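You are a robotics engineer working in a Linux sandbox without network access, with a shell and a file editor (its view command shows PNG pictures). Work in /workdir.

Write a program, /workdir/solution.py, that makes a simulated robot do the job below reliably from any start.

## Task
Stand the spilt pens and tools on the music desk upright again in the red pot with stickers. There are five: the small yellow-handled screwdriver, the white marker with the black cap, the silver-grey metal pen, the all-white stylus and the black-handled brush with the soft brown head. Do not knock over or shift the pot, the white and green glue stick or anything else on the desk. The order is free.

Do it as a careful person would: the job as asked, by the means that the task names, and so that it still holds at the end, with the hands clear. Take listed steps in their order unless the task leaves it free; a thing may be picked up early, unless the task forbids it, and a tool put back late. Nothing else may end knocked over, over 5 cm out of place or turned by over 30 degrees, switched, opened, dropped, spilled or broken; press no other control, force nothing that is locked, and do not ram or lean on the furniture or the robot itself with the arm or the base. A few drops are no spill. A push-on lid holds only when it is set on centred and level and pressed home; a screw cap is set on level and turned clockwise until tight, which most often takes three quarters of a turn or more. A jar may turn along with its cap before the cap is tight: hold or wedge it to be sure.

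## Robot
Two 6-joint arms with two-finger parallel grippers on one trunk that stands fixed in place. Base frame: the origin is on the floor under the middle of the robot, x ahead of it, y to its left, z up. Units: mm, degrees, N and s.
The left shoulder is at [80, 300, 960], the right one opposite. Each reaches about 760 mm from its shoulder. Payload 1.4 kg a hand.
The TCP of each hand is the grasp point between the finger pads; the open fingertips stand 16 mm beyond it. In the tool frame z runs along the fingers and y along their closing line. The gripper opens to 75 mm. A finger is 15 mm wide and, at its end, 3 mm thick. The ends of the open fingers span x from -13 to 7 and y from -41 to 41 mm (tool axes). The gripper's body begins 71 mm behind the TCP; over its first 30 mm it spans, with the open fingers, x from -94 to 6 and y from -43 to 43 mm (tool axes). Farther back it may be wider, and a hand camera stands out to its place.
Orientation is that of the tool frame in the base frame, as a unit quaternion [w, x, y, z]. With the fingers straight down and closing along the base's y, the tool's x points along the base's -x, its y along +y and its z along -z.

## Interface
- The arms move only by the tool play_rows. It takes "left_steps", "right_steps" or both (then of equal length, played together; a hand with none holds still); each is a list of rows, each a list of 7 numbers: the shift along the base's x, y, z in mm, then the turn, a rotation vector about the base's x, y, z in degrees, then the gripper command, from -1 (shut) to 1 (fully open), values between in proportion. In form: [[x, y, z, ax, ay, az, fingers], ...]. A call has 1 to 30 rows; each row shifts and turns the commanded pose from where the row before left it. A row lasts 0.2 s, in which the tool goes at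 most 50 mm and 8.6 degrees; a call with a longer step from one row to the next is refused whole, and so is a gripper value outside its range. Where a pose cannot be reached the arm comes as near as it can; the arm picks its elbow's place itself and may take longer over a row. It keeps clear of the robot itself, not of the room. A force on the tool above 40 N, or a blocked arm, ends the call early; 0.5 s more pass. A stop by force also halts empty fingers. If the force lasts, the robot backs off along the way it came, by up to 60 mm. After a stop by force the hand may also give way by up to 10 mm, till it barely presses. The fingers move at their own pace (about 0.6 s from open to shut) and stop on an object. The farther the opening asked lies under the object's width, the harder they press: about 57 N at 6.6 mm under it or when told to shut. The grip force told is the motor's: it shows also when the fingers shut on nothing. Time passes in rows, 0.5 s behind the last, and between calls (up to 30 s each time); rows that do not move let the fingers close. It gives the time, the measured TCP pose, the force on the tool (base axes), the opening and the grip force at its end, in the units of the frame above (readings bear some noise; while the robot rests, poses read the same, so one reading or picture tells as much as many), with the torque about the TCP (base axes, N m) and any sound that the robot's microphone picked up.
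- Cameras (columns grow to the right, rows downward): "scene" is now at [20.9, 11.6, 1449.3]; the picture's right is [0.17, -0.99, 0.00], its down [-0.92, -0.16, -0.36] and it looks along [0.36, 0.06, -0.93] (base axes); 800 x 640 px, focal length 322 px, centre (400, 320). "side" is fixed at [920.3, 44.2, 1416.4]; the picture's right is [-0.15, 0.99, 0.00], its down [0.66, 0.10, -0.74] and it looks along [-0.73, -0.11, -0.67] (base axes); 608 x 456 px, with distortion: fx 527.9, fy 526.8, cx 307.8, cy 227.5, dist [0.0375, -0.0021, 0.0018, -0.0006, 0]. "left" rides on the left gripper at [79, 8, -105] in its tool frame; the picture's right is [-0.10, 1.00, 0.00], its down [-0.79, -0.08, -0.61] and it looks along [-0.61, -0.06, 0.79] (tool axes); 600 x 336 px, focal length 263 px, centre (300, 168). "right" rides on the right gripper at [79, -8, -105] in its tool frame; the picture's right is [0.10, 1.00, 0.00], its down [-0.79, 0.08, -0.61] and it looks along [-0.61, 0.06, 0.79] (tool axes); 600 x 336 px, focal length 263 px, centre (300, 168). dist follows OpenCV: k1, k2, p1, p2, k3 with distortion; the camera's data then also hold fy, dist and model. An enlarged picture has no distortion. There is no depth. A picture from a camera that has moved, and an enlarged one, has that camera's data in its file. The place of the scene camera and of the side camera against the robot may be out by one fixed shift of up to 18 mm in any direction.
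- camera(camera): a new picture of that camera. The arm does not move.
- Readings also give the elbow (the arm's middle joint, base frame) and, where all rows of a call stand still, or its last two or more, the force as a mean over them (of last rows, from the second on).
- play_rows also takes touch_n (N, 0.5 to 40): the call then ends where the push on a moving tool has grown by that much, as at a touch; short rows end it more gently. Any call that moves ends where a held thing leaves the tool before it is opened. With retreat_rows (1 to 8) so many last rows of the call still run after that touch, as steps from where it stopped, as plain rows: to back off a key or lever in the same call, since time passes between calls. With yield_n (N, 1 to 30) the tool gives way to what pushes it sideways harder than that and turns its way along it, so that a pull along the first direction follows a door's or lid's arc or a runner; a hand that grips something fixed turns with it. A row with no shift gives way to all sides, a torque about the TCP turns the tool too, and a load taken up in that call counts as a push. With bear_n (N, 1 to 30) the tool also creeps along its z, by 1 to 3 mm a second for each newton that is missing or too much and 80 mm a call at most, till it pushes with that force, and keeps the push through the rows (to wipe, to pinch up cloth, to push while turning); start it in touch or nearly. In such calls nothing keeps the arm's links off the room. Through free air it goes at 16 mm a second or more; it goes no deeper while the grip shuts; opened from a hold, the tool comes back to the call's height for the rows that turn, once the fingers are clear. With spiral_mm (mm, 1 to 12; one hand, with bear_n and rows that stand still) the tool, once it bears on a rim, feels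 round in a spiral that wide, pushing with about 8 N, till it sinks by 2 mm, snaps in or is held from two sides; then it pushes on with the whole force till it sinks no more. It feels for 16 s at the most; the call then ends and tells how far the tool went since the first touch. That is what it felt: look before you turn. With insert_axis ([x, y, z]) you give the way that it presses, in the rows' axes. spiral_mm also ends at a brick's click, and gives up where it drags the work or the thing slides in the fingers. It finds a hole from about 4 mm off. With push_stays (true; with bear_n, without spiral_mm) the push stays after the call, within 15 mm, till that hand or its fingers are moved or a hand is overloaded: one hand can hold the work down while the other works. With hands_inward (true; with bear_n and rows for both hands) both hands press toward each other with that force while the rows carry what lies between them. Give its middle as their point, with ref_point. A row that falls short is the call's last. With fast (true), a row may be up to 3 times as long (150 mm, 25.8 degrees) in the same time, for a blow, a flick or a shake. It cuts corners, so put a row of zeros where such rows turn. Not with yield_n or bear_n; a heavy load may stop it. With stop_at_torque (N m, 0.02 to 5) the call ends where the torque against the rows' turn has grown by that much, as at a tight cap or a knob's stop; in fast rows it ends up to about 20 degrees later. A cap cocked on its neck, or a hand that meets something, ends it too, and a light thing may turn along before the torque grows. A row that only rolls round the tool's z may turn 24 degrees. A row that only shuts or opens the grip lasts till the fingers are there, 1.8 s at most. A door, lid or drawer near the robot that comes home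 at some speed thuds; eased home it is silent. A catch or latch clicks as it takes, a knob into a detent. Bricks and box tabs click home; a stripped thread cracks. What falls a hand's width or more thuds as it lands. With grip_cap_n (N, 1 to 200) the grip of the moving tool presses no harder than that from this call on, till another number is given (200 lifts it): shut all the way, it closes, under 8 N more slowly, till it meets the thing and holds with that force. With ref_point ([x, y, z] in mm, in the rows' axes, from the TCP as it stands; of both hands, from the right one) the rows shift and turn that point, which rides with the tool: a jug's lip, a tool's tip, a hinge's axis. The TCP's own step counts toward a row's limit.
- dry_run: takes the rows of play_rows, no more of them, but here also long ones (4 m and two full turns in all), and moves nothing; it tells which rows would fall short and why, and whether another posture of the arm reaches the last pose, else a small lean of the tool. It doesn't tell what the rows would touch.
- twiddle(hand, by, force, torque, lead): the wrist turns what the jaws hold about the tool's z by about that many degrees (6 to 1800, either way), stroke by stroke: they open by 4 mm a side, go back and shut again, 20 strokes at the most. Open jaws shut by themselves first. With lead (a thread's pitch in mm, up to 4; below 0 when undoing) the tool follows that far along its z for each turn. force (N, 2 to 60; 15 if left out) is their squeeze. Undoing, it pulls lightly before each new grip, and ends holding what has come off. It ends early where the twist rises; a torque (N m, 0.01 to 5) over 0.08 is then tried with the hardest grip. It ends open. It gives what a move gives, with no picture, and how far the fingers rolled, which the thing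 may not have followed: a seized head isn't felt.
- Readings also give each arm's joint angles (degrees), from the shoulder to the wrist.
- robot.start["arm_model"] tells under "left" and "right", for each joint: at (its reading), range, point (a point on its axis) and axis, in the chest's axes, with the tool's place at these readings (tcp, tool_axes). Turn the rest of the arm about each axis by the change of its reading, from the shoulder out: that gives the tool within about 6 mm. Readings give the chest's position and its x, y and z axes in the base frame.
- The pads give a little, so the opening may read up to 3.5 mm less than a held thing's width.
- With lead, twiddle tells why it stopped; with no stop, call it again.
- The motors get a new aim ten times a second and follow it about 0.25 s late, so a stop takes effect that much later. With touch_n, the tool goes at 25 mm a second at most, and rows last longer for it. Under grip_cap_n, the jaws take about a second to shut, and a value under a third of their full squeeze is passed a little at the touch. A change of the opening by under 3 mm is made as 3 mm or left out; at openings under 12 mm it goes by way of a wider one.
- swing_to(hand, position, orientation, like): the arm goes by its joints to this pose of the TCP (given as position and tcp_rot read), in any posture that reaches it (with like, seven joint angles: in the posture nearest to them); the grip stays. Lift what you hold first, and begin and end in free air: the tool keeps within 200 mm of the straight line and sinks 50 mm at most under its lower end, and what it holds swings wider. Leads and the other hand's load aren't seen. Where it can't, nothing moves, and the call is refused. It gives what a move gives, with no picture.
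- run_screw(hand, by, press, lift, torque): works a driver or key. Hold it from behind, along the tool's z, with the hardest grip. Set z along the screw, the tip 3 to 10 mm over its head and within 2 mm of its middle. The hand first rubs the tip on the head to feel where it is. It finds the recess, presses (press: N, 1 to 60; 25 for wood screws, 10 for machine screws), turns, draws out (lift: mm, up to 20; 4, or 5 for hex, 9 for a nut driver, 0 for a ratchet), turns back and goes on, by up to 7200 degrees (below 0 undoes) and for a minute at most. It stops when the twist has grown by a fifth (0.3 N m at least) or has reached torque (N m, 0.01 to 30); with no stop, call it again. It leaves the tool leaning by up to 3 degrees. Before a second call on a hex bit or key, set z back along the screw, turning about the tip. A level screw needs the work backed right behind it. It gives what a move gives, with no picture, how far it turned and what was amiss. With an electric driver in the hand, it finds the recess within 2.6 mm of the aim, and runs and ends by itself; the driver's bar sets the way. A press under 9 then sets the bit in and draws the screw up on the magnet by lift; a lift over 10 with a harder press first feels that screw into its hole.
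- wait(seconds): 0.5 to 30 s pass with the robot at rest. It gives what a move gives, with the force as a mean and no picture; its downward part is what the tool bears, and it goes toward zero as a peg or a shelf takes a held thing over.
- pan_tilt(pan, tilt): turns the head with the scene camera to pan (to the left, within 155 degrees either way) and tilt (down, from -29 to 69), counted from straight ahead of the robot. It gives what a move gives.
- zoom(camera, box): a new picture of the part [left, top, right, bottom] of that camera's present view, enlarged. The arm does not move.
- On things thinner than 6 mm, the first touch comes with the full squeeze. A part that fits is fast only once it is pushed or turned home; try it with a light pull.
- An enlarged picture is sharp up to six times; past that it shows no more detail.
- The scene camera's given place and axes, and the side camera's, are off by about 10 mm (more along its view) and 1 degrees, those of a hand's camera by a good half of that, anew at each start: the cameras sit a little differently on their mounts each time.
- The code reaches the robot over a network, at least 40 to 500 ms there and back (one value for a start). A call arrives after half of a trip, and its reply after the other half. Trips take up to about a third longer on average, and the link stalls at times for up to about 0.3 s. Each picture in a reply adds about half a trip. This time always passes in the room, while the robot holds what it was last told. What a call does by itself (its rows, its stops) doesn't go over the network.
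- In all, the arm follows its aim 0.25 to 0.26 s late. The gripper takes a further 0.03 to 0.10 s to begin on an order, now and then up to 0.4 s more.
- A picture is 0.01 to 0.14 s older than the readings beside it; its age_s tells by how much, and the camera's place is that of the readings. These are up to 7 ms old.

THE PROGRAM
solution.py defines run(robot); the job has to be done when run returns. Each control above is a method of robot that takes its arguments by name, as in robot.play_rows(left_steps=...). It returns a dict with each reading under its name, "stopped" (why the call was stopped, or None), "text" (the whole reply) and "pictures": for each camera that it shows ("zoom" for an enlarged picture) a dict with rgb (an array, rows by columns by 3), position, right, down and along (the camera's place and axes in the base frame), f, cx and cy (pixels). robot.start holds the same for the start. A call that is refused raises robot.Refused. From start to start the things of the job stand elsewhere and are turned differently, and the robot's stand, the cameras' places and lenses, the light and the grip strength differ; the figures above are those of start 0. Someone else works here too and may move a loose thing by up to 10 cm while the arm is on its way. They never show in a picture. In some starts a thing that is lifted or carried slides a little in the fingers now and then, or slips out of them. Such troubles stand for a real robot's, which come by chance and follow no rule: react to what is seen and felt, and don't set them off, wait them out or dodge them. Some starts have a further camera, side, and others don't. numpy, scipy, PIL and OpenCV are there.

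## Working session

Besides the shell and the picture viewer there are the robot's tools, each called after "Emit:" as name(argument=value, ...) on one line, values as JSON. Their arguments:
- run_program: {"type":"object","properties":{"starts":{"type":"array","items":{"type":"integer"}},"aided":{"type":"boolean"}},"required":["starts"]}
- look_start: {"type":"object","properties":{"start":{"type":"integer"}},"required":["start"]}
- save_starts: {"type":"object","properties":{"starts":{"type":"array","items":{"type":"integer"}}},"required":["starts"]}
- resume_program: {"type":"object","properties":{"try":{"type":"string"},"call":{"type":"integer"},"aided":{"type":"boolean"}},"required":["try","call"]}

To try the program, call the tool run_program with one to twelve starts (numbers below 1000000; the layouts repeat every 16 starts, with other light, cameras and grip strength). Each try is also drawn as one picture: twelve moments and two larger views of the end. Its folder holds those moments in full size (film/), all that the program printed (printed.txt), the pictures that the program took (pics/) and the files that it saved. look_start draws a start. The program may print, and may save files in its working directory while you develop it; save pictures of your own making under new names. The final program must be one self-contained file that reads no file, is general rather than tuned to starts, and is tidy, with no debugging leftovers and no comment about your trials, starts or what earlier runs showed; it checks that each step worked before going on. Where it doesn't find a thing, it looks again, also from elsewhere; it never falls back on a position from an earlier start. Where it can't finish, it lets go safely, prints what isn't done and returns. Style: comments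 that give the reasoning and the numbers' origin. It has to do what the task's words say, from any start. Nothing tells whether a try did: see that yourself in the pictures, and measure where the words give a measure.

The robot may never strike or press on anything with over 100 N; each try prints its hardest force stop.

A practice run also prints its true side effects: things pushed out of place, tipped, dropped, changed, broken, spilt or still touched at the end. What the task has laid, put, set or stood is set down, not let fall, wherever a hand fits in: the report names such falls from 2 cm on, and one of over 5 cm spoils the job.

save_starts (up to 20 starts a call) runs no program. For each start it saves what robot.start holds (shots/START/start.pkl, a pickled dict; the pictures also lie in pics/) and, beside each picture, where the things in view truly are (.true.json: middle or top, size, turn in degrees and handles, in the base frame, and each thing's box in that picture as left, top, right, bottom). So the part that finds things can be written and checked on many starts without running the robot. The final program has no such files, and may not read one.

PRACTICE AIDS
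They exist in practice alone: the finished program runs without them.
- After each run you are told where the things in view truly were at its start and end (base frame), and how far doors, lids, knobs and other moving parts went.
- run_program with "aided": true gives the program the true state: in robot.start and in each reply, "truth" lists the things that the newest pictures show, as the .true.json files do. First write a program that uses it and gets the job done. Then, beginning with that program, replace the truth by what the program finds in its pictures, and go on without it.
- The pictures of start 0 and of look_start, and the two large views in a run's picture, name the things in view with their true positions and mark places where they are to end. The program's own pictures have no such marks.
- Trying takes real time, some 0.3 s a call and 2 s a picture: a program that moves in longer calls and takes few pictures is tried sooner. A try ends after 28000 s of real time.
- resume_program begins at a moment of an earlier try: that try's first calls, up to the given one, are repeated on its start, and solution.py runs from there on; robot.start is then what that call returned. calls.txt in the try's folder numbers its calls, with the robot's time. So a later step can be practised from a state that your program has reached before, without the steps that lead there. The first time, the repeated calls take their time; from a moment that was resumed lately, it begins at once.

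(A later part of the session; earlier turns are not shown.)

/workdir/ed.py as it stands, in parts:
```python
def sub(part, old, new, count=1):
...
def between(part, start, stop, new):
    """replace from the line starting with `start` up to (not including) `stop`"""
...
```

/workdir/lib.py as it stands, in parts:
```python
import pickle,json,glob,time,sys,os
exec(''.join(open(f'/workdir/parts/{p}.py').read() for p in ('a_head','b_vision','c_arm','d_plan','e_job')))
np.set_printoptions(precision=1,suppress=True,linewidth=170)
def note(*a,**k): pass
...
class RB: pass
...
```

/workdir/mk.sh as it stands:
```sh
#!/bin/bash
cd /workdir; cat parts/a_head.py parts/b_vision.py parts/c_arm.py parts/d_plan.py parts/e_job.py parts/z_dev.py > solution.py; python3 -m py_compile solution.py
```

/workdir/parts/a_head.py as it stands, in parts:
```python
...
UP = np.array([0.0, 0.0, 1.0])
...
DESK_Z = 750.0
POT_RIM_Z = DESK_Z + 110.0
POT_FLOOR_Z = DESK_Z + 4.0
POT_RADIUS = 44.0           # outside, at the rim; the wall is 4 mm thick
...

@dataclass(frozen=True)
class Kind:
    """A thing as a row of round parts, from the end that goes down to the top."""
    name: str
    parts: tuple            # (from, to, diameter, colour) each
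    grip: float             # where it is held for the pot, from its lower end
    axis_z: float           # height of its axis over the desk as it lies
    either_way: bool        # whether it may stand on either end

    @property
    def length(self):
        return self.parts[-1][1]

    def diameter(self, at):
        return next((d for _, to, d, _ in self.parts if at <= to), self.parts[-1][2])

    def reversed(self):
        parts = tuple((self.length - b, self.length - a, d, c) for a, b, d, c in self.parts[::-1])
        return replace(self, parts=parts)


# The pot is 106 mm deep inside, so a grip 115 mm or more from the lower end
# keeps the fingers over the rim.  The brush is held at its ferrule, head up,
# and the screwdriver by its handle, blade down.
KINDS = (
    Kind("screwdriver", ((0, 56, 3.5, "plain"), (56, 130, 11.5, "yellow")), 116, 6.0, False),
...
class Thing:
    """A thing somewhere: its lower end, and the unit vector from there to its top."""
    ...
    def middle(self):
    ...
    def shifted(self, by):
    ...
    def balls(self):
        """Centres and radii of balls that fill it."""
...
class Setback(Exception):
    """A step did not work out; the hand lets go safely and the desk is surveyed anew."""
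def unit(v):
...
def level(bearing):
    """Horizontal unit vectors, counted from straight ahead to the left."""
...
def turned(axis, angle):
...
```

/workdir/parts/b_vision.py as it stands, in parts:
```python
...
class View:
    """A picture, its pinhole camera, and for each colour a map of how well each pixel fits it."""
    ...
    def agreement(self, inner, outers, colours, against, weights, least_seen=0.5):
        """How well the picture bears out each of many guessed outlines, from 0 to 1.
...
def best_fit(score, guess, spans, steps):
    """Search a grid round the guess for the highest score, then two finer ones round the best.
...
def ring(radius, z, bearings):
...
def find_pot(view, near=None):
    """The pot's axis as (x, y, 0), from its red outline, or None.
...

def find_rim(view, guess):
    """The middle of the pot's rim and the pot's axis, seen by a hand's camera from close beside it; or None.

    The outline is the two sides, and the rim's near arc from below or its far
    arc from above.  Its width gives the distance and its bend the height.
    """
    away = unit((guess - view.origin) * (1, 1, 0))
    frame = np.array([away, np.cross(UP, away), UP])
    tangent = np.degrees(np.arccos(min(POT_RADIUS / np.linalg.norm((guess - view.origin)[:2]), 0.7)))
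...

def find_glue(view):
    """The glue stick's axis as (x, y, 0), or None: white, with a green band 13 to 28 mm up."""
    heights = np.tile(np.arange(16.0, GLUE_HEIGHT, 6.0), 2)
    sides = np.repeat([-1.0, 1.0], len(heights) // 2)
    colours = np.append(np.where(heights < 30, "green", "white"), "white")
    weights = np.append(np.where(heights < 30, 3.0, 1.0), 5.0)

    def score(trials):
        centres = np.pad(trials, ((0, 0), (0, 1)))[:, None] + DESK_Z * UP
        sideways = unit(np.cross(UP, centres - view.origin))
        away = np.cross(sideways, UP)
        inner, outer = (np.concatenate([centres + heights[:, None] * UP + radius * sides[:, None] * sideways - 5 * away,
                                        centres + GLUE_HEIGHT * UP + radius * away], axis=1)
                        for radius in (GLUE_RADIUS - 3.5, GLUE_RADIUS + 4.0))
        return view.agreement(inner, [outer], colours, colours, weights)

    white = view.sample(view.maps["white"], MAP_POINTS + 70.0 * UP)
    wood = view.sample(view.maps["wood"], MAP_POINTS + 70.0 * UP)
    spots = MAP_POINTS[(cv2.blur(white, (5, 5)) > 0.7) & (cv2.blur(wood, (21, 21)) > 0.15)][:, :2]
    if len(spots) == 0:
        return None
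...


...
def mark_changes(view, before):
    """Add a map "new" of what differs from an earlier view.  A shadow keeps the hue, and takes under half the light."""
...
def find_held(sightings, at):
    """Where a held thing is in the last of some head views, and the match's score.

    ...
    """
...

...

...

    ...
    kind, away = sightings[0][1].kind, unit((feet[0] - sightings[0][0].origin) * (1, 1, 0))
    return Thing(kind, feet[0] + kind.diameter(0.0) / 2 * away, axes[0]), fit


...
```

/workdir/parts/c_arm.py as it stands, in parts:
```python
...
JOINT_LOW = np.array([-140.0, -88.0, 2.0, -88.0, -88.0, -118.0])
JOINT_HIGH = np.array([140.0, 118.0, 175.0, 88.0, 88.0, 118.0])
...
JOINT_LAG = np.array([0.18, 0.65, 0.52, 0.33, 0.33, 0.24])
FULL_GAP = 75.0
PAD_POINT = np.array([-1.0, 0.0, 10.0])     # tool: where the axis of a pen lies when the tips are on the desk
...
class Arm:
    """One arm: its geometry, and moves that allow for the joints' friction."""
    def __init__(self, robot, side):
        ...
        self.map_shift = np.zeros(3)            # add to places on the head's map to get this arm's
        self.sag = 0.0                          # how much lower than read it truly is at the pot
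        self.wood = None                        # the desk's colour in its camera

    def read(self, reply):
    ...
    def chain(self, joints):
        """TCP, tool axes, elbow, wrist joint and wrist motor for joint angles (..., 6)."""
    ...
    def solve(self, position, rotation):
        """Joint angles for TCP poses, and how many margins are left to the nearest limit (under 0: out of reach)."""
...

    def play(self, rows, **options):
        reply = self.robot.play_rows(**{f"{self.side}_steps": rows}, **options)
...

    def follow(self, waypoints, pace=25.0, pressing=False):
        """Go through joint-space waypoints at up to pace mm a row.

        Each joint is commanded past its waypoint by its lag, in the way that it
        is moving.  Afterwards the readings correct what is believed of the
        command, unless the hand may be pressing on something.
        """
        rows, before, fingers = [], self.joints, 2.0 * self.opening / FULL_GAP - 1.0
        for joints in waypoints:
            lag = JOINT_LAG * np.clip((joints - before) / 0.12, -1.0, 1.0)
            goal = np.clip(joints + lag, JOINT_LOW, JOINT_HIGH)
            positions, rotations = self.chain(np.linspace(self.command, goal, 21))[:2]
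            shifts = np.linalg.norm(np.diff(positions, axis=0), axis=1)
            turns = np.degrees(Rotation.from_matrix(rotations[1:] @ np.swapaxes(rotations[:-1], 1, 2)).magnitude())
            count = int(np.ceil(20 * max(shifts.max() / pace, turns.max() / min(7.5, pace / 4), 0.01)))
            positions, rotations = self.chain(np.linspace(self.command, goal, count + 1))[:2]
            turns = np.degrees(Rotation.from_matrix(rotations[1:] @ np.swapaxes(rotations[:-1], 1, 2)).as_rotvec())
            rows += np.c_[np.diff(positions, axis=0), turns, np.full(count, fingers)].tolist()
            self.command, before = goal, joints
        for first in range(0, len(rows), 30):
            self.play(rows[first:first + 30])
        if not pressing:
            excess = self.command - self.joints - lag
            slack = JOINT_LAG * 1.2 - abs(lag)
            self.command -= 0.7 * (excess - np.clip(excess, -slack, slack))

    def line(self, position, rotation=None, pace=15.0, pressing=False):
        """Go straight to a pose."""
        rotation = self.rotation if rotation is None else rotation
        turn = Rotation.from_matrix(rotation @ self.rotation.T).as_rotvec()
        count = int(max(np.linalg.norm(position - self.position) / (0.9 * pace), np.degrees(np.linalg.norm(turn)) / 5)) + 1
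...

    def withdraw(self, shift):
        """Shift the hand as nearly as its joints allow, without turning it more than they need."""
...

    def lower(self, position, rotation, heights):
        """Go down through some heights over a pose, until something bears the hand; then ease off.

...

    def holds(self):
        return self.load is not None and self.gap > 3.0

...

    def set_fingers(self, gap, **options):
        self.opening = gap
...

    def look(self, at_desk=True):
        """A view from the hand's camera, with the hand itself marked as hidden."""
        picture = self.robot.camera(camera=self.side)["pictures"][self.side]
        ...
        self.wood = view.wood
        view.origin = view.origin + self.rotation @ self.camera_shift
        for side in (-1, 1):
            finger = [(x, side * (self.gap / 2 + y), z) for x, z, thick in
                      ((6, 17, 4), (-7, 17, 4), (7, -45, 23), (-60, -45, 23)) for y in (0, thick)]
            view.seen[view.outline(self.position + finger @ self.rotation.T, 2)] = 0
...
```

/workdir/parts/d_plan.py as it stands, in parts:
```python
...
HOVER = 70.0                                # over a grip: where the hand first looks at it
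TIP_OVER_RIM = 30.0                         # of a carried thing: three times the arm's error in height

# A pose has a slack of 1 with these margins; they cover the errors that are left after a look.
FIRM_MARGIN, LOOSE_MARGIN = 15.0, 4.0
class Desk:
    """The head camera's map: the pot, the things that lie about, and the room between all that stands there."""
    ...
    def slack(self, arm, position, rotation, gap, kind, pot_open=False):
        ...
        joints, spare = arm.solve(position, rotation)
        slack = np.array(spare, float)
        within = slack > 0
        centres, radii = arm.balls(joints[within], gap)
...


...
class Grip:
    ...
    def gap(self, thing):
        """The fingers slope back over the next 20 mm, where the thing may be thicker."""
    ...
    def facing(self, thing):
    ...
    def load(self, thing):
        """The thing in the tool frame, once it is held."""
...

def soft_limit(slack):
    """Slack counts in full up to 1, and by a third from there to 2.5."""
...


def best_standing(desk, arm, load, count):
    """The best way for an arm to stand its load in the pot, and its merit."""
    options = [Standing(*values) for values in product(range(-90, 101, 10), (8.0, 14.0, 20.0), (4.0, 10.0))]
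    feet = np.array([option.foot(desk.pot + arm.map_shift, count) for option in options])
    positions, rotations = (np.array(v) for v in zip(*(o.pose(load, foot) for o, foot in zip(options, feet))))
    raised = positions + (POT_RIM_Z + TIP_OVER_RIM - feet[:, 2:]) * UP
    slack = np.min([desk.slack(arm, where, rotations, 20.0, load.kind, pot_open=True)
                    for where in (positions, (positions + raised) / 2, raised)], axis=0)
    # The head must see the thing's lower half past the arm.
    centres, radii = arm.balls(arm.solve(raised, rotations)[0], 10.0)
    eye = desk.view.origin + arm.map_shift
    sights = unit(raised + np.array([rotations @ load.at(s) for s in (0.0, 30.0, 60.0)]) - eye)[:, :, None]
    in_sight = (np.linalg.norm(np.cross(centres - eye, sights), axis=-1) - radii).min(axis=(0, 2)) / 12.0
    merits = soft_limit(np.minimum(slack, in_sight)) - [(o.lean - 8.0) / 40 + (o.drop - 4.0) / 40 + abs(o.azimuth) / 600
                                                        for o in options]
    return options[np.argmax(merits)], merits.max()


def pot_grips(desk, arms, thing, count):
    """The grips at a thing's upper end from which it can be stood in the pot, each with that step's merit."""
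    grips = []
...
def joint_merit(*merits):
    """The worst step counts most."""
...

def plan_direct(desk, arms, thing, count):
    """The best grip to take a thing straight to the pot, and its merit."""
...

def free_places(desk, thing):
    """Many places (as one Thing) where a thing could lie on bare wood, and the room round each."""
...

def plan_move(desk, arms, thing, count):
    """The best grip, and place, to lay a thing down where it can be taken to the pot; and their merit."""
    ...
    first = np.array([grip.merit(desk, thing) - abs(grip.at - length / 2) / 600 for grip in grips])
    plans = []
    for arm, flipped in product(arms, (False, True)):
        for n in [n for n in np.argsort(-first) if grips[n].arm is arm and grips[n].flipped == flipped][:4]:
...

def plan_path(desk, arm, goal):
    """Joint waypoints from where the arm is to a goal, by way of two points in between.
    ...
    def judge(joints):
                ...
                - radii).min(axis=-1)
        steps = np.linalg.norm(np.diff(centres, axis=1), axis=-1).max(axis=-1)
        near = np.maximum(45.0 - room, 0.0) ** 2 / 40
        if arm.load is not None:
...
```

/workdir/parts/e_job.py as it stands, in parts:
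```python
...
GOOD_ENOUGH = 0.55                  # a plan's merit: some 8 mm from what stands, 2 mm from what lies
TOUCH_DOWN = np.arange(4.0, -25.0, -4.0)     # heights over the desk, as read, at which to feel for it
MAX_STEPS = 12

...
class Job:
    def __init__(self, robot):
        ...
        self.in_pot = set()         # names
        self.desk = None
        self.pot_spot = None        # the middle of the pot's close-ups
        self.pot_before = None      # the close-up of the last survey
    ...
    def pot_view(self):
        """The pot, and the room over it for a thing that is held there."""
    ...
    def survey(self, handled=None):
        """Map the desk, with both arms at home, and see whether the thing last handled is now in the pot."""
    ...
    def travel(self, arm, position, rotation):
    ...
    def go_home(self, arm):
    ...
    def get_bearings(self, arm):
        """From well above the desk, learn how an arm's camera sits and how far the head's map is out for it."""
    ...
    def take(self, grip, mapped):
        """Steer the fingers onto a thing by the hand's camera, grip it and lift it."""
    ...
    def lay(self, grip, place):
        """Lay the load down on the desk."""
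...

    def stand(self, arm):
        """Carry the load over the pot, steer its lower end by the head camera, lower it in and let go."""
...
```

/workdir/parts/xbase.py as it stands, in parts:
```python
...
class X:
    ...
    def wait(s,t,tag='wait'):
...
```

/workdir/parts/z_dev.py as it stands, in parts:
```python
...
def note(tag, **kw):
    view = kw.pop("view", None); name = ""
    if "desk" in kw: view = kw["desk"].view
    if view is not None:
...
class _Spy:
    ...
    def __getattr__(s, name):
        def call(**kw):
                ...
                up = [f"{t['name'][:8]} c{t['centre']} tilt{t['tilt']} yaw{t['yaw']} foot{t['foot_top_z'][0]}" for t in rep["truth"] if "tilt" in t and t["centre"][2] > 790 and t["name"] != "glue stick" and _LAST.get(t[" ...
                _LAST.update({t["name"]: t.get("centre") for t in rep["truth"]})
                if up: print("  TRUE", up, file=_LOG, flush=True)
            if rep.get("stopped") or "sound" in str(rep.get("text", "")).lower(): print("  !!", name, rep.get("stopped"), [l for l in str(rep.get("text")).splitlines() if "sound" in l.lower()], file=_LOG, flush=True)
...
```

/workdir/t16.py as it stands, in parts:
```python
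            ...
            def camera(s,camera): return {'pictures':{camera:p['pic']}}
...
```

```bash
cd /workdir && grep -h " down " runs/012_*/dev.txt | sed -E 's/.*lag=([-0-9.]+) height=([-0-9.]+).*/\1 \2/' | awk '$2>3{print int($1+100.5)-100}' | sort -n | uniq -c | tr '\n' ';'; cat > e3.py <<'E'
from ed import *
# ---------------- vision
between('b_vision','def find_rim(view, guess):','def find_glue(view):','''def find_rim(view, guess, tip, sight):
    """The middle of the pot's rim and the pot's axes, seen by a hand's camera from close beside it; or None.

    The outline is the two sides, and the rim's near arc from below or its far
    arc from above.  Its width gives the distance and its bend the height.  The
    guess comes from the head, which has placed the held thing's tip in the pot
    to some 7 mm across its line of sight, but only to 25 mm along it.
    """
    away = unit((guess - view.origin) * (1, 1, 0))
    frame = np.array([away, np.cross(UP, away), UP])
    tangent = np.degrees(np.arccos(min(POT_RADIUS / np.linalg.norm((guess - view.origin)[:2]), 0.7)))
    across = np.linspace(-1, 1, 30)
    beside = unit(np.cross(UP, sight))
    doubts = np.array([25.0 * sight, 7.0 * beside, 7.0 * np.cross(sight, beside)])

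    def outline(margin, above):
        arc = across * (180.0 - tangent) if above else 180.0 + across * tangent
        sides = [ring(POT_RADIUS - depth / 28 + margin, -depth, [180.0 - tangent, 180.0 + tangent])
                 for depth in np.arange(3.0, 30.0, 4.0)]
        return np.concatenate([ring(POT_RADIUS - 1.0 + margin, margin, arc)] + sides) @ frame

    def score(centres, leans, margins):
        turns = Rotation.from_rotvec(np.radians(leans) @ frame[:2]).as_matrix()
        above = (((view.origin - centres) * turns[..., 2]).sum(axis=1) > 0).astype(int)
        inner, outer = (centres[:, None] + np.array([np.concatenate([outline(sign * m, up) for m in margins])
                                                     for up in (False, True)])[above] @ np.swapaxes(turns, 1, 2)
                        for sign in (-1, 1))
        red = np.array(["red"] * inner.shape[1])
        off = (np.einsum("ni,nij->nj", tip - centres, turns) - (tip - guess)) @ np.linalg.inv(doubts)
        return (view.agreement(inner, [outer], red, red, np.ones(len(red)), 0.6)
                - 0.02 * (off ** 2).sum(axis=1) - 0.01 * ((leans / 6.0) ** 2).sum(axis=1))

    coarse = best_fit(lambda t: score(guess + t @ doubts, 0.0 * t[:, :2], (2.5, 6.0)), (0, 0, 0), (2, 3, 3), (0.2, 0.5, 0.5))[0]
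    near = guess + coarse @ doubts
    best, fit = best_fit(lambda t: score(near + t[:, :3] @ frame, t[:, 3:], (0.7, 2.0)),
                         np.zeros(5), (6, 2, 4, 6, 9), (3, 2, 2, 3, 3))
    centre, turn = near + best[:3] @ frame, Rotation.from_rotvec(np.radians(best[3:]) @ frame[:2]).as_matrix()
    note("rim", coarse=coarse, best=best, fit=fit, view=view, rim=(centre, turn), case=(guess, tip, sight))
    return (centre, turn) if fit > 0.4 else None


''')
sub('b_vision','''    return Thing(kind, feet[0] + kind.diameter(0.0) / 2 * away, axes[0]), fit''','''    return Thing(kind, feet[0] + kind.diameter(0.0) / 2 * away, axes[0]), best[2], fit''')
sub('b_vision','''"""Where a held thing is in the last of some head views, and the match's score.''','''"""Where a held thing is in the last of some head views, how far it has turned in the fingers, and the score.''')
# ---------------- arm
between('c_arm','    def follow(self','    def line(self','''    def follow(self, waypoints, pace=25.0, pressing=False):
        """Go through joint-space waypoints at up to pace mm a row.

        Each joint is commanded past its waypoint by its lag, in the way that it
        is moving.  Afterwards the readings correct what is believed of the
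        command, unless the hand may be pressing on something.
        """
        commands, before = [self.command], self.joints
        for joints in waypoints:
            lag = JOINT_LAG * np.clip((joints - before) / 0.12, -1.0, 1.0)
            goal, before = np.clip(joints + lag, JOINT_LOW, JOINT_HIGH), joints
            shifts, turns = (np.linalg.norm(v, axis=1).max() for v in self.steps(np.linspace(commands[-1], goal, 21)))
            count = int(np.ceil(20 * max(shifts / pace, turns / min(7.5, pace / 4), 0.01)))
            commands += list(np.linspace(commands[-1], goal, count + 1)[1:])
        for first in range(0, len(commands) - 1, 30):
            part = np.array(commands[first:first + 31])
            self.command = part[-1]
            self.play(np.hstack(self.steps(part)))
        if not pressing:
            excess = self.command - self.joints - lag
            slack = JOINT_LAG * 1.2 - abs(lag)
            self.command = self.command - 0.7 * (excess - np.clip(excess, -slack, slack))

    def steps(self, joints):
        """The TCP's shifts and turns from each row of joint angles to the next."""
        positions, rotations = self.chain(joints)[:2]
        turns = Rotation.from_matrix(rotations[1:] @ np.swapaxes(rotations[:-1], 1, 2)).as_rotvec()
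        return np.diff(positions, axis=0), np.degrees(turns)

''')
between('c_arm','    def play(self','    def follow(self','''    def play(self, steps):
        rows = np.c_[steps, np.full(len(steps), 2.0 * self.opening / FULL_GAP - 1.0)].tolist()
        reply = self.robot.play_rows(**{f"{self.side}_steps": rows})
        self.read(reply)
        # Lag and a touch together leave the hand under 25 mm from its command.
        short = np.linalg.norm(self.chain(self.command)[0] - self.position) > 30.0
        if reply["stopped"] or short:
            self.command = self.joints.copy()
            raise Setback(f"the {self.side} arm stopped: {reply['stopped'] or 'it fell short'}")

''')
between('c_arm','    def lower(self','    def holds(self','''    def lower(self, position, rotation, heights, way=UP):
        """Go down through some heights over a pose, until something bears the hand; then ease off.

        The joints are soft, about 0.7 N a mm, so a touch shows as the hand
        lagging behind, long before the force tells.  Gives whether it touched.
        """
        for height in heights:
            self.line(position + height * way / way[2], rotation, pace=9.0, pressing=True)
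            lag = self.position[2] - (position[2] + height)
            note("down", lag=lag, height=height, arm=self)
            if lag > 4.5:
                self.follow([self.joints], pressing=True)
                return True
        return False

''')
between('c_arm','    def set_fingers(self','    def look(self','''    def set_fingers(self, gap):
        self.opening = gap
        self.play(np.zeros((2, 6)))

''')
sub('c_arm','''        """A view from the hand's camera, with the hand itself marked as hidden."""''','''        """A view from the hand's camera.  Where it is of the desk, the hand itself is marked as hidden."""''')
sub('c_arm','''        view.origin = view.origin + self.rotation @ self.camera_shift
''','''        view.origin = view.origin + self.rotation @ self.camera_shift
        if not at_desk:
            return view
''')
sub('c_arm','self.sag = 0.0                          # how much','self.sag = 5.0                          # how much')
# ---------------- planning
sub('d_plan','''TIP_OVER_RIM = 30.0                         # of a carried thing: three times the arm's error in height
''','''TIP_OVER_RIM = 45.0                         # of a carried thing; with its hand level, an arm may be 30 mm too low
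# The robot keeps the middle of a gripper's body this far ahead of itself (from dry runs).
BODY_IN_TOOL, BODY_LEAST_X = np.array([-45.0, 0.0, -85.0]), 222.0

# A pen comes to rest with its lower end at the pot's wall, leaning across the middle.  Stood side by side
# along the near wall, all lean away from the robot, and each leaves the way in free for the next.
FOOT_PLACES = np.array([(-22.0, 0.0, 0.0), (-20.0, 12.0, 0.0), (-20.0, -12.0, 0.0), (-10.0, 21.0, 0.0), (-10.0, -21.0, 0.0)])
''')
sub('d_plan','''        slack = np.array(spare, float)
''','''        slack = np.array(np.minimum(spare, ((position + rotation @ BODY_IN_TOOL)[..., 0] - BODY_LEAST_X) / FIRM_MARGIN))
''')
between('d_plan','''@dataclass(frozen=True)
class Standing:''','def soft_limit','''@dataclass(frozen=True)
class Standing:
    """A way to hold a thing in the pot."""
    azimuth: float      # where the fingers point
    lean: float         # of the thing's top, away from the robot
    drop: float         # of its lower end to the pot's floor, since a tip that presses on it drags the pot along

    @property
    def axis(self):
        return turned((0, 1, 0), self.lean) @ UP

    def rotation(self, load):
        def frame(axis, ahead):
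            sideways = unit(np.cross(axis, ahead))
            return np.stack([axis, sideways, np.cross(axis, sideways)], axis=-1)

        return frame(self.axis, level(self.azimuth)) @ frame(load.axis, np.array([0.0, 0.0, 1.0])).T

    def foot(self, place, over_rim=None):
        """The thing's lower end from the middle of the rim: at the last, or at some height on its way there."""
        foot = FOOT_PLACES[place % len(FOOT_PLACES)] + (POT_FLOOR_Z + self.drop - POT_RIM_Z) * UP
        return foot if over_rim is None else foot + (over_rim - foot[2]) * self.axis / self.axis[2]


''')
between('d_plan','def best_standing','def pot_grips','''def best_standing(desk, arm, load, count):
    """The best way for an arm to stand its load in the pot after count others, and its merit."""
    options = [Standing(*values) for values in product(range(-90, 91, 10), (9.0, 14.0, 19.0), (4.0, 10.0))]
    rotations = np.array([option.rotation(load) for option in options])
    rim = desk.pot + POT_RIM_Z * UP + arm.map_shift
    positions, raised = (rim + [option.foot(count, height) for option in options] - rotations @ load.foot
                         for height in (None, TIP_OVER_RIM))
    slack = np.min([desk.slack(arm, where, rotations, 20.0, load.kind, pot_open=True)
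                    for where in (positions, (positions + raised) / 2, raised)], axis=0)
    # The head must see the thing's lower half past the arm.
    centres, radii = arm.balls(arm.solve(raised, rotations)[0], 10.0)
    eye = desk.view.origin + arm.map_shift
    sights = unit(raised + np.array([rotations @ load.at(s) for s in (0.0, 30.0, 60.0)]) - eye)[:, :, None]
    in_sight = (np.linalg.norm(np.cross(centres - eye, sights), axis=-1) - radii).min(axis=(0, 2)) / 12.0
    merits = soft_limit(np.minimum(slack, in_sight)) - [abs(o.lean - 13.0) / 40 + (o.drop - 4.0) / 40 + abs(o.azimuth) / 600
                                                        for o in options]
    return options[np.argmax(merits)], merits.max()


''')
between('d_plan','def plan_direct','def free_places','''def shunned(grip, thing, failed):
    """What a grip loses in merit because ones much like it have failed.  Those are (arm, point, axis) each."""
    thing = grip.facing(thing)
    return 0.3 * sum(arm is grip.arm and np.linalg.norm(point - thing.at(grip.at)) < 20.0 and axis @ thing.axis > 0.7
                     for arm, point, axis in failed)


def plan_direct(desk, arms, thing, count, failed):
    """The best grip to take a thing straight to the pot, and its merit."""
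    rated = [(grip, grip.merit(desk, thing), merit) for grip, merit in pot_grips(desk, arms, thing, count)]
    rated = [(grip, joint_merit(first, then) - shunned(grip, thing, failed)) for grip, first, then in rated if first > 0]
    return max(rated, key=lambda pair: pair[1], default=(None, -np.inf))


''')
sub('d_plan','def plan_move(desk, arms, thing, count):','def plan_move(desk, arms, thing, count, failed):')
between('d_plan','    plans = []\n','def plan_path','''    losses = np.array([shunned(grip, thing, failed) for grip in grips])
    plans = [(None, None, -np.inf)]
    for arm, flipped in product(arms, (False, True)):
        for n in [n for n in np.argsort(losses - first) if grips[n].arm is arm and grips[n].flipped == flipped][:4]:
            steps = np.full(len(then), first[n]), grips[n].merit(desk, places), then
            merits = joint_merit(*steps) - np.linalg.norm(places.middle - thing.middle, axis=1) / 3000 - losses[n]
            merits[np.min(steps, axis=0) < 0] = -np.inf
            best = np.argmax(merits)
            plans.append((grips[n], Thing(thing.kind, places.foot[best], places.axis[best]), merits[best]))
    return max(plans, key=lambda plan: plan[2])


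''')
sub('d_plan','''        steps = np.linalg.norm(np.diff(centres, axis=1), axis=-1).max(axis=-1)
''','''        position, rotation = arm.chain(joints)[:2]
        room = np.minimum(room, (position + rotation @ BODY_IN_TOOL)[..., 0] - BODY_LEAST_X + 10.0)
        steps = np.linalg.norm(np.diff(centres, axis=1), axis=-1).max(axis=-1)
''')
# ---------------- job
sub('e_job','MAX_STEPS = 12','LOOK_OVER_RIM = 45.0                # of the fingers, where their camera is about level with the rim\nMAX_STEPS = 14')
sub('e_job','''        self.desk = None
''','''        self.failed = []            # the grips that led to a setback
        self.desk = None
''')
between('e_job','    def stand(self, arm):',None,'''    def aim(self, arm, count):
        """Carry the load over the pot and steer its lower end by the head camera.

        Gives the way to stand it, and the middle of the rim in the arm's frame.
        """
        desk, shift = self.desk, arm.map_shift + arm.sag * UP
        at = float((PAD_POINT - arm.load.foot) @ arm.load.axis)
        standing = best_standing(desk, arm, arm.load, count)[0]
        rotation = standing.rotation(arm.load)
        over = desk.pot + POT_RIM_Z * UP + standing.foot(count, TIP_OVER_RIM)
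        # It stops short at first: against the pot's empty inside the tip shows best.
        self.travel(arm, over + shift - 20.0 * level(0.0) - rotation @ arm.load.foot, rotation)
        sightings = []
        for _ in range(6):
            view = self.pot_view()
            pot = find_pot(view, desk.pot)
            mark_changes(view, self.pot_before)
            sightings.append((view, arm.held().shifted(-shift), arm.rotation[:, 1]))
            held, turn, score = find_held(sightings[-2:], at)
            note("over", arm=arm, view=view, thing=held, score=score, pot=pot, standing=standing, read=arm.held())
            if pot is None or np.linalg.norm(pot - desk.pot) > 12.0:
                raise Setback("the pot is not where it was")
            if score < 0.3 or not arm.holds():
                raise Setback("it is not seen over the pot")
            rim = pot + POT_RIM_Z * UP + arm.held().foot - held.foot
            if abs(turn) > 8.0:     # more than the arm's own error: it has turned between the fingers
                axis = turned((0, 1, 0), turn) @ arm.load.axis
                arm.load = Thing(arm.load.kind, arm.load.at(at) - at * axis, axis)
                rim, sightings = pot + POT_RIM_Z * UP + arm.held().foot - held.foot, []
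                standing = best_standing(desk, arm, arm.load, count)[0]
                rotation = standing.rotation(arm.load)
            position = rim + standing.foot(count, TIP_OVER_RIM) - rotation @ arm.load.foot
            if np.linalg.norm(position - arm.position) < 10.0 and len(sightings) > 1:
                return standing, rim
            arm.line(position, rotation, pace=10.0)
        raise Setback("its lower end does not settle over the pot")

    def stand(self, arm):
        """Lower the load into the pot along its own axis, and let go just over the floor."""
        count = len(self.in_pot)
        standing, rim = self.aim(arm, count)
        rotation, turn, measured = standing.rotation(arm.load), np.eye(3), False
        sight = unit(self.desk.pot + (POT_RIM_Z + TIP_OVER_RIM) * UP - self.desk.view.origin)

        def goal(place):
            return rim + turn @ standing.foot(place) - rotation @ arm.load.foot

        def sink(place, to):
            height = arm.position[2] - goal(place)[2]
            heights = np.linspace(height, to, max(int((height - to) / 9.0), 0) + 2)[1:]
            return arm.lower(goal(place), rotation, heights, standing.axis)

        # Where its end lands on one of the others, it is drawn up and tried at the next place.
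        for place in range(count, count + 4):
            arm.line(goal(place) + (POT_RIM_Z + 15.0 - POT_FLOOR_Z) * standing.axis, rotation, pace=10.0)
            touched = False
            for over_rim in (LOOK_OVER_RIM, LOOK_OVER_RIM - 12.0):
                if measured or touched:
                    break
                touched = sink(place, rim[2] + over_rim - (goal(place) + rotation @ PAD_POINT)[2])
                if arm.position[2] < rim[2] + LOOK_OVER_RIM + 20.0:
                    found = find_rim(arm.look(at_desk=False), rim, arm.held().foot, sight)
                    if found is not None:
                        (rim, turn), measured = found, True
                        arm.sag = rim[2] - POT_RIM_Z
                        note("inside", error=goal(place) - arm.position, sag=arm.sag, arm=arm, touched=touched)
            # Without that measure, only a touch tells where the floor is.
            touched = touched or sink(place, 0.0 if measured else -20.0)
            short = arm.position[2] - goal(place)[2] + standing.drop
            note("in", arm=arm, short=short, place=place, touched=touched, view=self.pot_view())
            if short < (16.0 if place < count + 2 else 30.0):
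                break
        else:
            raise Setback("it does not go down to the pot's floor")
        if not arm.holds():
            raise Setback("it slipped out of the fingers")
        arm.set_fingers(arm.gap + 14.0)
        arm.load = None
        self.desk.filled = True
        arm.withdraw(10.0 * UP - 5.0 * level(standing.azimuth))
        arm.withdraw(25.0 * UP - 45.0 * level(standing.azimuth))

    # ---- the order of things ----

    def choose(self):
        """The next thing, the grip for it, and where to lay it first (None: it goes straight to the pot)."""
        # The short screwdriver is best put in first and the brush, whose head is in the way, last.
        favour = {"screwdriver": 0.4, "brush": -0.4}
        given = self.desk, self.arms
        count = len(self.in_pot)
        plans = [(thing, *plan_direct(*given, thing, count, self.failed)) for thing in self.desk.lying]
        note("plans", plans=[(t.kind.name, g, m) for t, g, m in plans])
        plans = [(thing, grip, None, merit) for thing, grip, merit in plans]
        if max(plan[3] for plan in plans) < GOOD_ENOUGH:
            moves = [(thing, *plan_move(*given, thing, count, self.failed)) for thing in self.desk.lying]
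            plans += [(thing, grip, place, merit - 0.15) for thing, grip, place, merit in moves]
        good = [plan for plan in plans if plan[3] >= GOOD_ENOUGH]
        thing, grip, place, merit = (max(good, key=lambda plan: plan[3] + favour.get(plan[0].kind.name, 0.0)) if good
                                     else max(plans, key=lambda plan: plan[3]))
        note("choice", thing=thing, grip=grip, place=place, merit=merit)
        if merit == -np.inf:
            raise Setback("no hand has room to take any of the things")
        return thing, grip, place

    def step(self):
        """Bring one thing to the pot, or to a better place; after a setback, leave things safe."""
        thing, grip, place = self.choose()
        arm = grip.arm
        try:
            if arm not in self.oriented:
                self.get_bearings(arm)
            self.take(grip, thing)
            if place is None:
                self.stand(arm)
            else:
                self.lay(grip, place)
        except Setback as trouble:
            print(f"{thing.kind.name}: {trouble}")
            note("setback", trouble=trouble, arm=arm)
            self.failed.append((arm, grip.facing(thing).at(grip.at), grip.facing(thing).axis))
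            insist(lambda: self.back_off(grip, thing))
        insist(lambda: self.go_home(arm))
        return thing.kind

    def back_off(self, grip, thing):
        """Get clear of the desk and the pot, and lay what is still held back where it came from."""
        arm = grip.arm
        arm.read(self.robot.wait(seconds=0.5))
        if arm.holds():
            held = arm.held().shifted(-arm.map_shift)
            if np.linalg.norm((held.foot - self.desk.pot)[:2]) < POT_RADIUS + 30.0 and held.axis[2] > 0.7:
                arm.withdraw(max(POT_RIM_Z + TIP_OVER_RIM + arm.sag - held.foot[2], 0.0) * held.axis)
            self.lay(grip, thing)
        else:
            arm.load = None
            arm.set_fingers(grip.gap(grip.facing(thing)))
            arm.withdraw(max(DESK_Z + HOVER - arm.position[2], 0.0) * UP)


def insist(action):
    """Try something up to three times."""
    for _ in range(2):
        try:
            return action()
        except Setback as trouble:
            print(trouble)
    return action()


def run(robot):
    job = Job(robot)
    job.survey()
    for _ in range(MAX_STEPS):
        if not job.desk.lying:
            break
        job.survey(job.step())
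    print("in the pot:", len(job.in_pot))


''')
sub('z_dev','''    view = kw.pop("view", None); name = ""
''','''    view = kw.pop("view", None); name = ""; case = kw.pop("case", None)
    if view is not None and _PICS: _PICS[-1].update(tag=tag, origin=view.origin, wood=view.wood, case=case)
''')
between('z_dev','''                up = [''','''                _LAST.update''','''                names = ("pen pot", "make-up brush", "small screwdriver", "fine marker", "steel pen", "stylus")
                pot = _LAST["pot"] = next((t["centre"] for t in rep["truth"] if t["name"] == "pen pot"), _LAST.get("pot", [0, 0, 0]))
                up = [f"POT {pot[0]:.0f},{pot[1]:.0f}" if t["name"] == "pen pot" else f"{t['name'].split()[-1][:5]} {t['centre'][0]-pot[0]:.0f},{t['centre'][1]-pot[1]:.0f} t{min(t['tilt'],180-t['tilt']) if 'brush' not in t['name'] else 90-t['tilt']} f{t['foot_top_z'][0]:.0f}" for t in rep["truth"] if t["name"] in names and t["centre"][2] > 790 and np.abs(np.subtract(_LAST.get(t["name"], [0, 0, 0]), t["centre"])).max() > (0 if t["name"] == "pen pot" else 1.5)]
''')
sub('z_dev','print("  TRUE", up, file','print("  TRUE", "; ".join(up), file')
E
python3 e3.py && ./mk.sh && python3 - <<'E'
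exec(open('/workdir/lib.py').read())
import os; os.chdir('/workdir')
print(open('t10.py').read())
E
```

```text
      1 -11;      2 -9;      1 -7;      3 -4;      5 -3;     20 -2;     13 -1;     21 0;     10 1;      9 2;      3 3;      1 4;      3 5;      4 6;      1 7;      1 8;      1 11;      1 37;      1 45;      1 47;      1 51;import pickle,json,glob,time,sys
exec(''.join(open(f'parts/{p}.py').read() for p in ('a_head','b_vision','c_arm','d_plan')))
np.set_printoptions(precision=0,suppress=True,linewidth=170)
class RB: pass
for s in [int(a) for a in sys.argv[1:]] or range(16):
    rb=RB(); rb.start=pickle.load(open(f'shots/{s}/start.pkl','rb'))
    arms=[Arm(rb,'right'),Arm(rb,'left')]
    import functools
    fl=find_lying; find_lying=functools.partial(fl,enough=0.35)
    desk=Desk(View(rb.start['pictures']['scene']),KINDS,False); find_lying=fl
    o=f'{s} pot {desk.pot[:2]}'
    t0=time.time()
    for t in desk.lying:
        g,m=plan_direct(desk,arms,t,2)
        o+=f'\n   {t.kind.name[:6]:6s} {m:.2f} '
        if g:
            st,ms=best_standing(desk,g.arm,g.load(g.facing(t)),2)
            o+=f'{g.arm.side[0]} b{g.facing(t).bearing:.0f} a{g.tilt:.0f} r{g.roll:.0f} g{g.gap:.0f} {g.merit(desk,t):.2f}| az{st.azimuth} l{st.lean:.0f} d{st.drop:.0f} {ms:.2f}'
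        if m<0.8:
            g,p,m=plan_move(desk,arms,t,2)
            if g: o+=f' => {m:.2f} {g.arm.side[0]} b{g.facing(t).bearing:.0f} at{g.at:.0f} a{g.tilt:.0f} r{g.roll:.0f} g{g.gap:.0f} to {p.middle[:2]} b{g.facing(p).bearing:.0f}'
    print(o,f'{time.time()-t0:.1f}s')
    im=np.dstack([np.clip(desk.to_clutter*4,0,255),np.clip(desk.to_cover*6,0,255),(desk.beyond>0)*255]).astype(np.uint8)[::-1,::-1]
    cv2.imwrite(f'/tmp/map{s}.png',im)
```

```bash
cd /workdir && cat > t10.py <<'E'
exec(open('lib.py').read())
np.set_printoptions(precision=0,suppress=True,linewidth=170)
for s in [int(a) for a in sys.argv[1:]] or range(16):
    rb=RB(); rb.start=pickle.load(open(f'shots/{s}/start.pkl','rb'))
    arms=[Arm(rb,'right'),Arm(rb,'left')]
    import functools
    fl=find_lying; find_lying=functools.partial(fl,enough=0.35)
    desk=Desk(View(rb.start['pictures']['scene']),set(),False); find_lying=fl
    o=f'{s} pot {desk.pot[:2]}'
    t0=time.time()
    for t in sorted(desk.lying,key=lambda t:t.kind.name):
        c={'screwdriver':0,'brush':4}.get(t.kind.name,2)
        g,m=plan_direct(desk,arms,t,c,[])
        o+=f' | {t.kind.name[:3]} {m:.2f}'
        if g:
            st,ms=best_standing(desk,g.arm,g.load(g.facing(t)),c)
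            o+=f' {g.arm.side[0]}{st.azimuth} l{st.lean:.0f}d{st.drop:.0f}'
        if m<0.55:
            g,p,m=plan_move(desk,arms,t,c,[])
            o+=f' =>{m:.2f}'
    print(o)
E
time python3 t10.py
```

```text
0 pot [ 504. -106.] | bru 0.66 r60 l9d10 | mar 0.66 r20 l19d4 | met 0.79 r30 l14d4 | scr 1.07 r20 l14d4 | sty 1.20 l-50 l14d4
1 pot [ 552. -134.] | bru -inf =>0.61 | mar -inf =>0.75 | met 0.54 l-50 l14d10 =>0.79 | scr 1.13 r20 l14d4 | sty 0.67 l-50 l14d10
2 pot [591. -34.] | bru 0.20 l-40 l19d4 =>0.66 | mar 0.97 l-40 l14d4 | met 0.94 l-40 l14d4 | scr 0.89 r30 l14d4 | sty 1.19 l-40 l14d4
3 pot [ 376. -118.] | bru -inf =>0.61 | mar 0.99 l-50 l14d4 | met 0.95 l-50 l14d4 | scr -inf =>0.77 | sty 0.95 l-50 l14d4
4 pot [ 462. -130.] | bru 0.44 l-60 l9d10 =>0.67 | mar 0.91 l-50 l14d4 | met 0.88 l-50 l14d4 | scr 0.50 l-50 l14d4 =>1.01 | sty 1.16 l-50 l14d4
5 pot [ 594. -110.] | bru 0.12 l-40 l19d4 =>0.63 | mar 0.90 l-50 l9d4 | met 0.86 l-50 l9d4 | scr 1.15 r20 l14d4 | sty 1.12 r20 l14d4
6 pot [ 578. -121.] | bru -inf =>0.66 | mar 0.93 l-50 l9d4 | met 0.90 l-50 l9d4 | scr 1.17 r20 l14d4 | sty 1.13 r20 l14d4
7 pot [518. -54.] | bru 0.31 l-50 l9d10 =>0.72 | mar 0.91 l-40 l14d4 | met 0.88 l-40 l14d4 | scr 1.08 r30 l14d4 | sty 1.21 l-40 l14d4
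8 pot [494. -51.] | bru 0.51 l-50 l9d10 =>0.68 | mar 0.86 l-50 l14d4 | met 0.78 r30 l14d4 | scr 0.99 r30 l14d4 | sty 1.14 l-50 l14d4
9 pot [474. -60.] | bru 0.41 r30 l9d10 =>0.72 | mar 0.61 l-50 l14d10 | met 0.89 l-50 l14d4 | scr 0.67 r30 l19d10 | sty 1.20 l-50 l14d4
10 pot [ 460. -107.] | bru -inf =>0.67 | mar 0.17 r20 l19d4 =>0.95 | met 0.76 r30 l19d4 | scr 0.67 l-50 l14d4 | sty 1.10 r20 l14d4
11 pot [487.  -1.] | bru 0.16 l-40 l19d4 =>0.68 | mar 0.93 l-40 l14d4 | met 0.90 l-40 l14d4 | scr 0.76 l-40 l14d10 | sty 1.10 l-40 l14d4
12 pot [526. -84.] | bru -inf =>0.65 | mar 0.94 l-40 l14d4 | met 0.91 l-40 l14d4 | scr 0.90 r30 l14d4 | sty 1.16 l-50 l14d4
13 pot [568. -52.] | bru 0.59 l-70 l9d4 | mar 0.97 l-40 l14d4 | met 0.94 l-40 l14d4 | scr 1.17 r20 l14d4 | sty 1.21 l-40 l14d4
14 pot [544. -80.] | bru -inf =>0.62 | mar 0.91 l-50 l14d4 | met 0.84 l-50 l14d4 | scr 0.37 r30 l14d10 =>1.05 | sty 1.07 l-50 l14d4
15 pot [ 449. -109.] | bru 0.43 l-50 l9d10 =>0.59 | mar 0.95 l-50 l14d4 | met 0.92 l-50 l14d4 | scr 0.69 l-50 l14d4 | sty 1.20 l-50 l14d4
real	2m33.077s
user	2m33.073s
sys	0m0.120s
```

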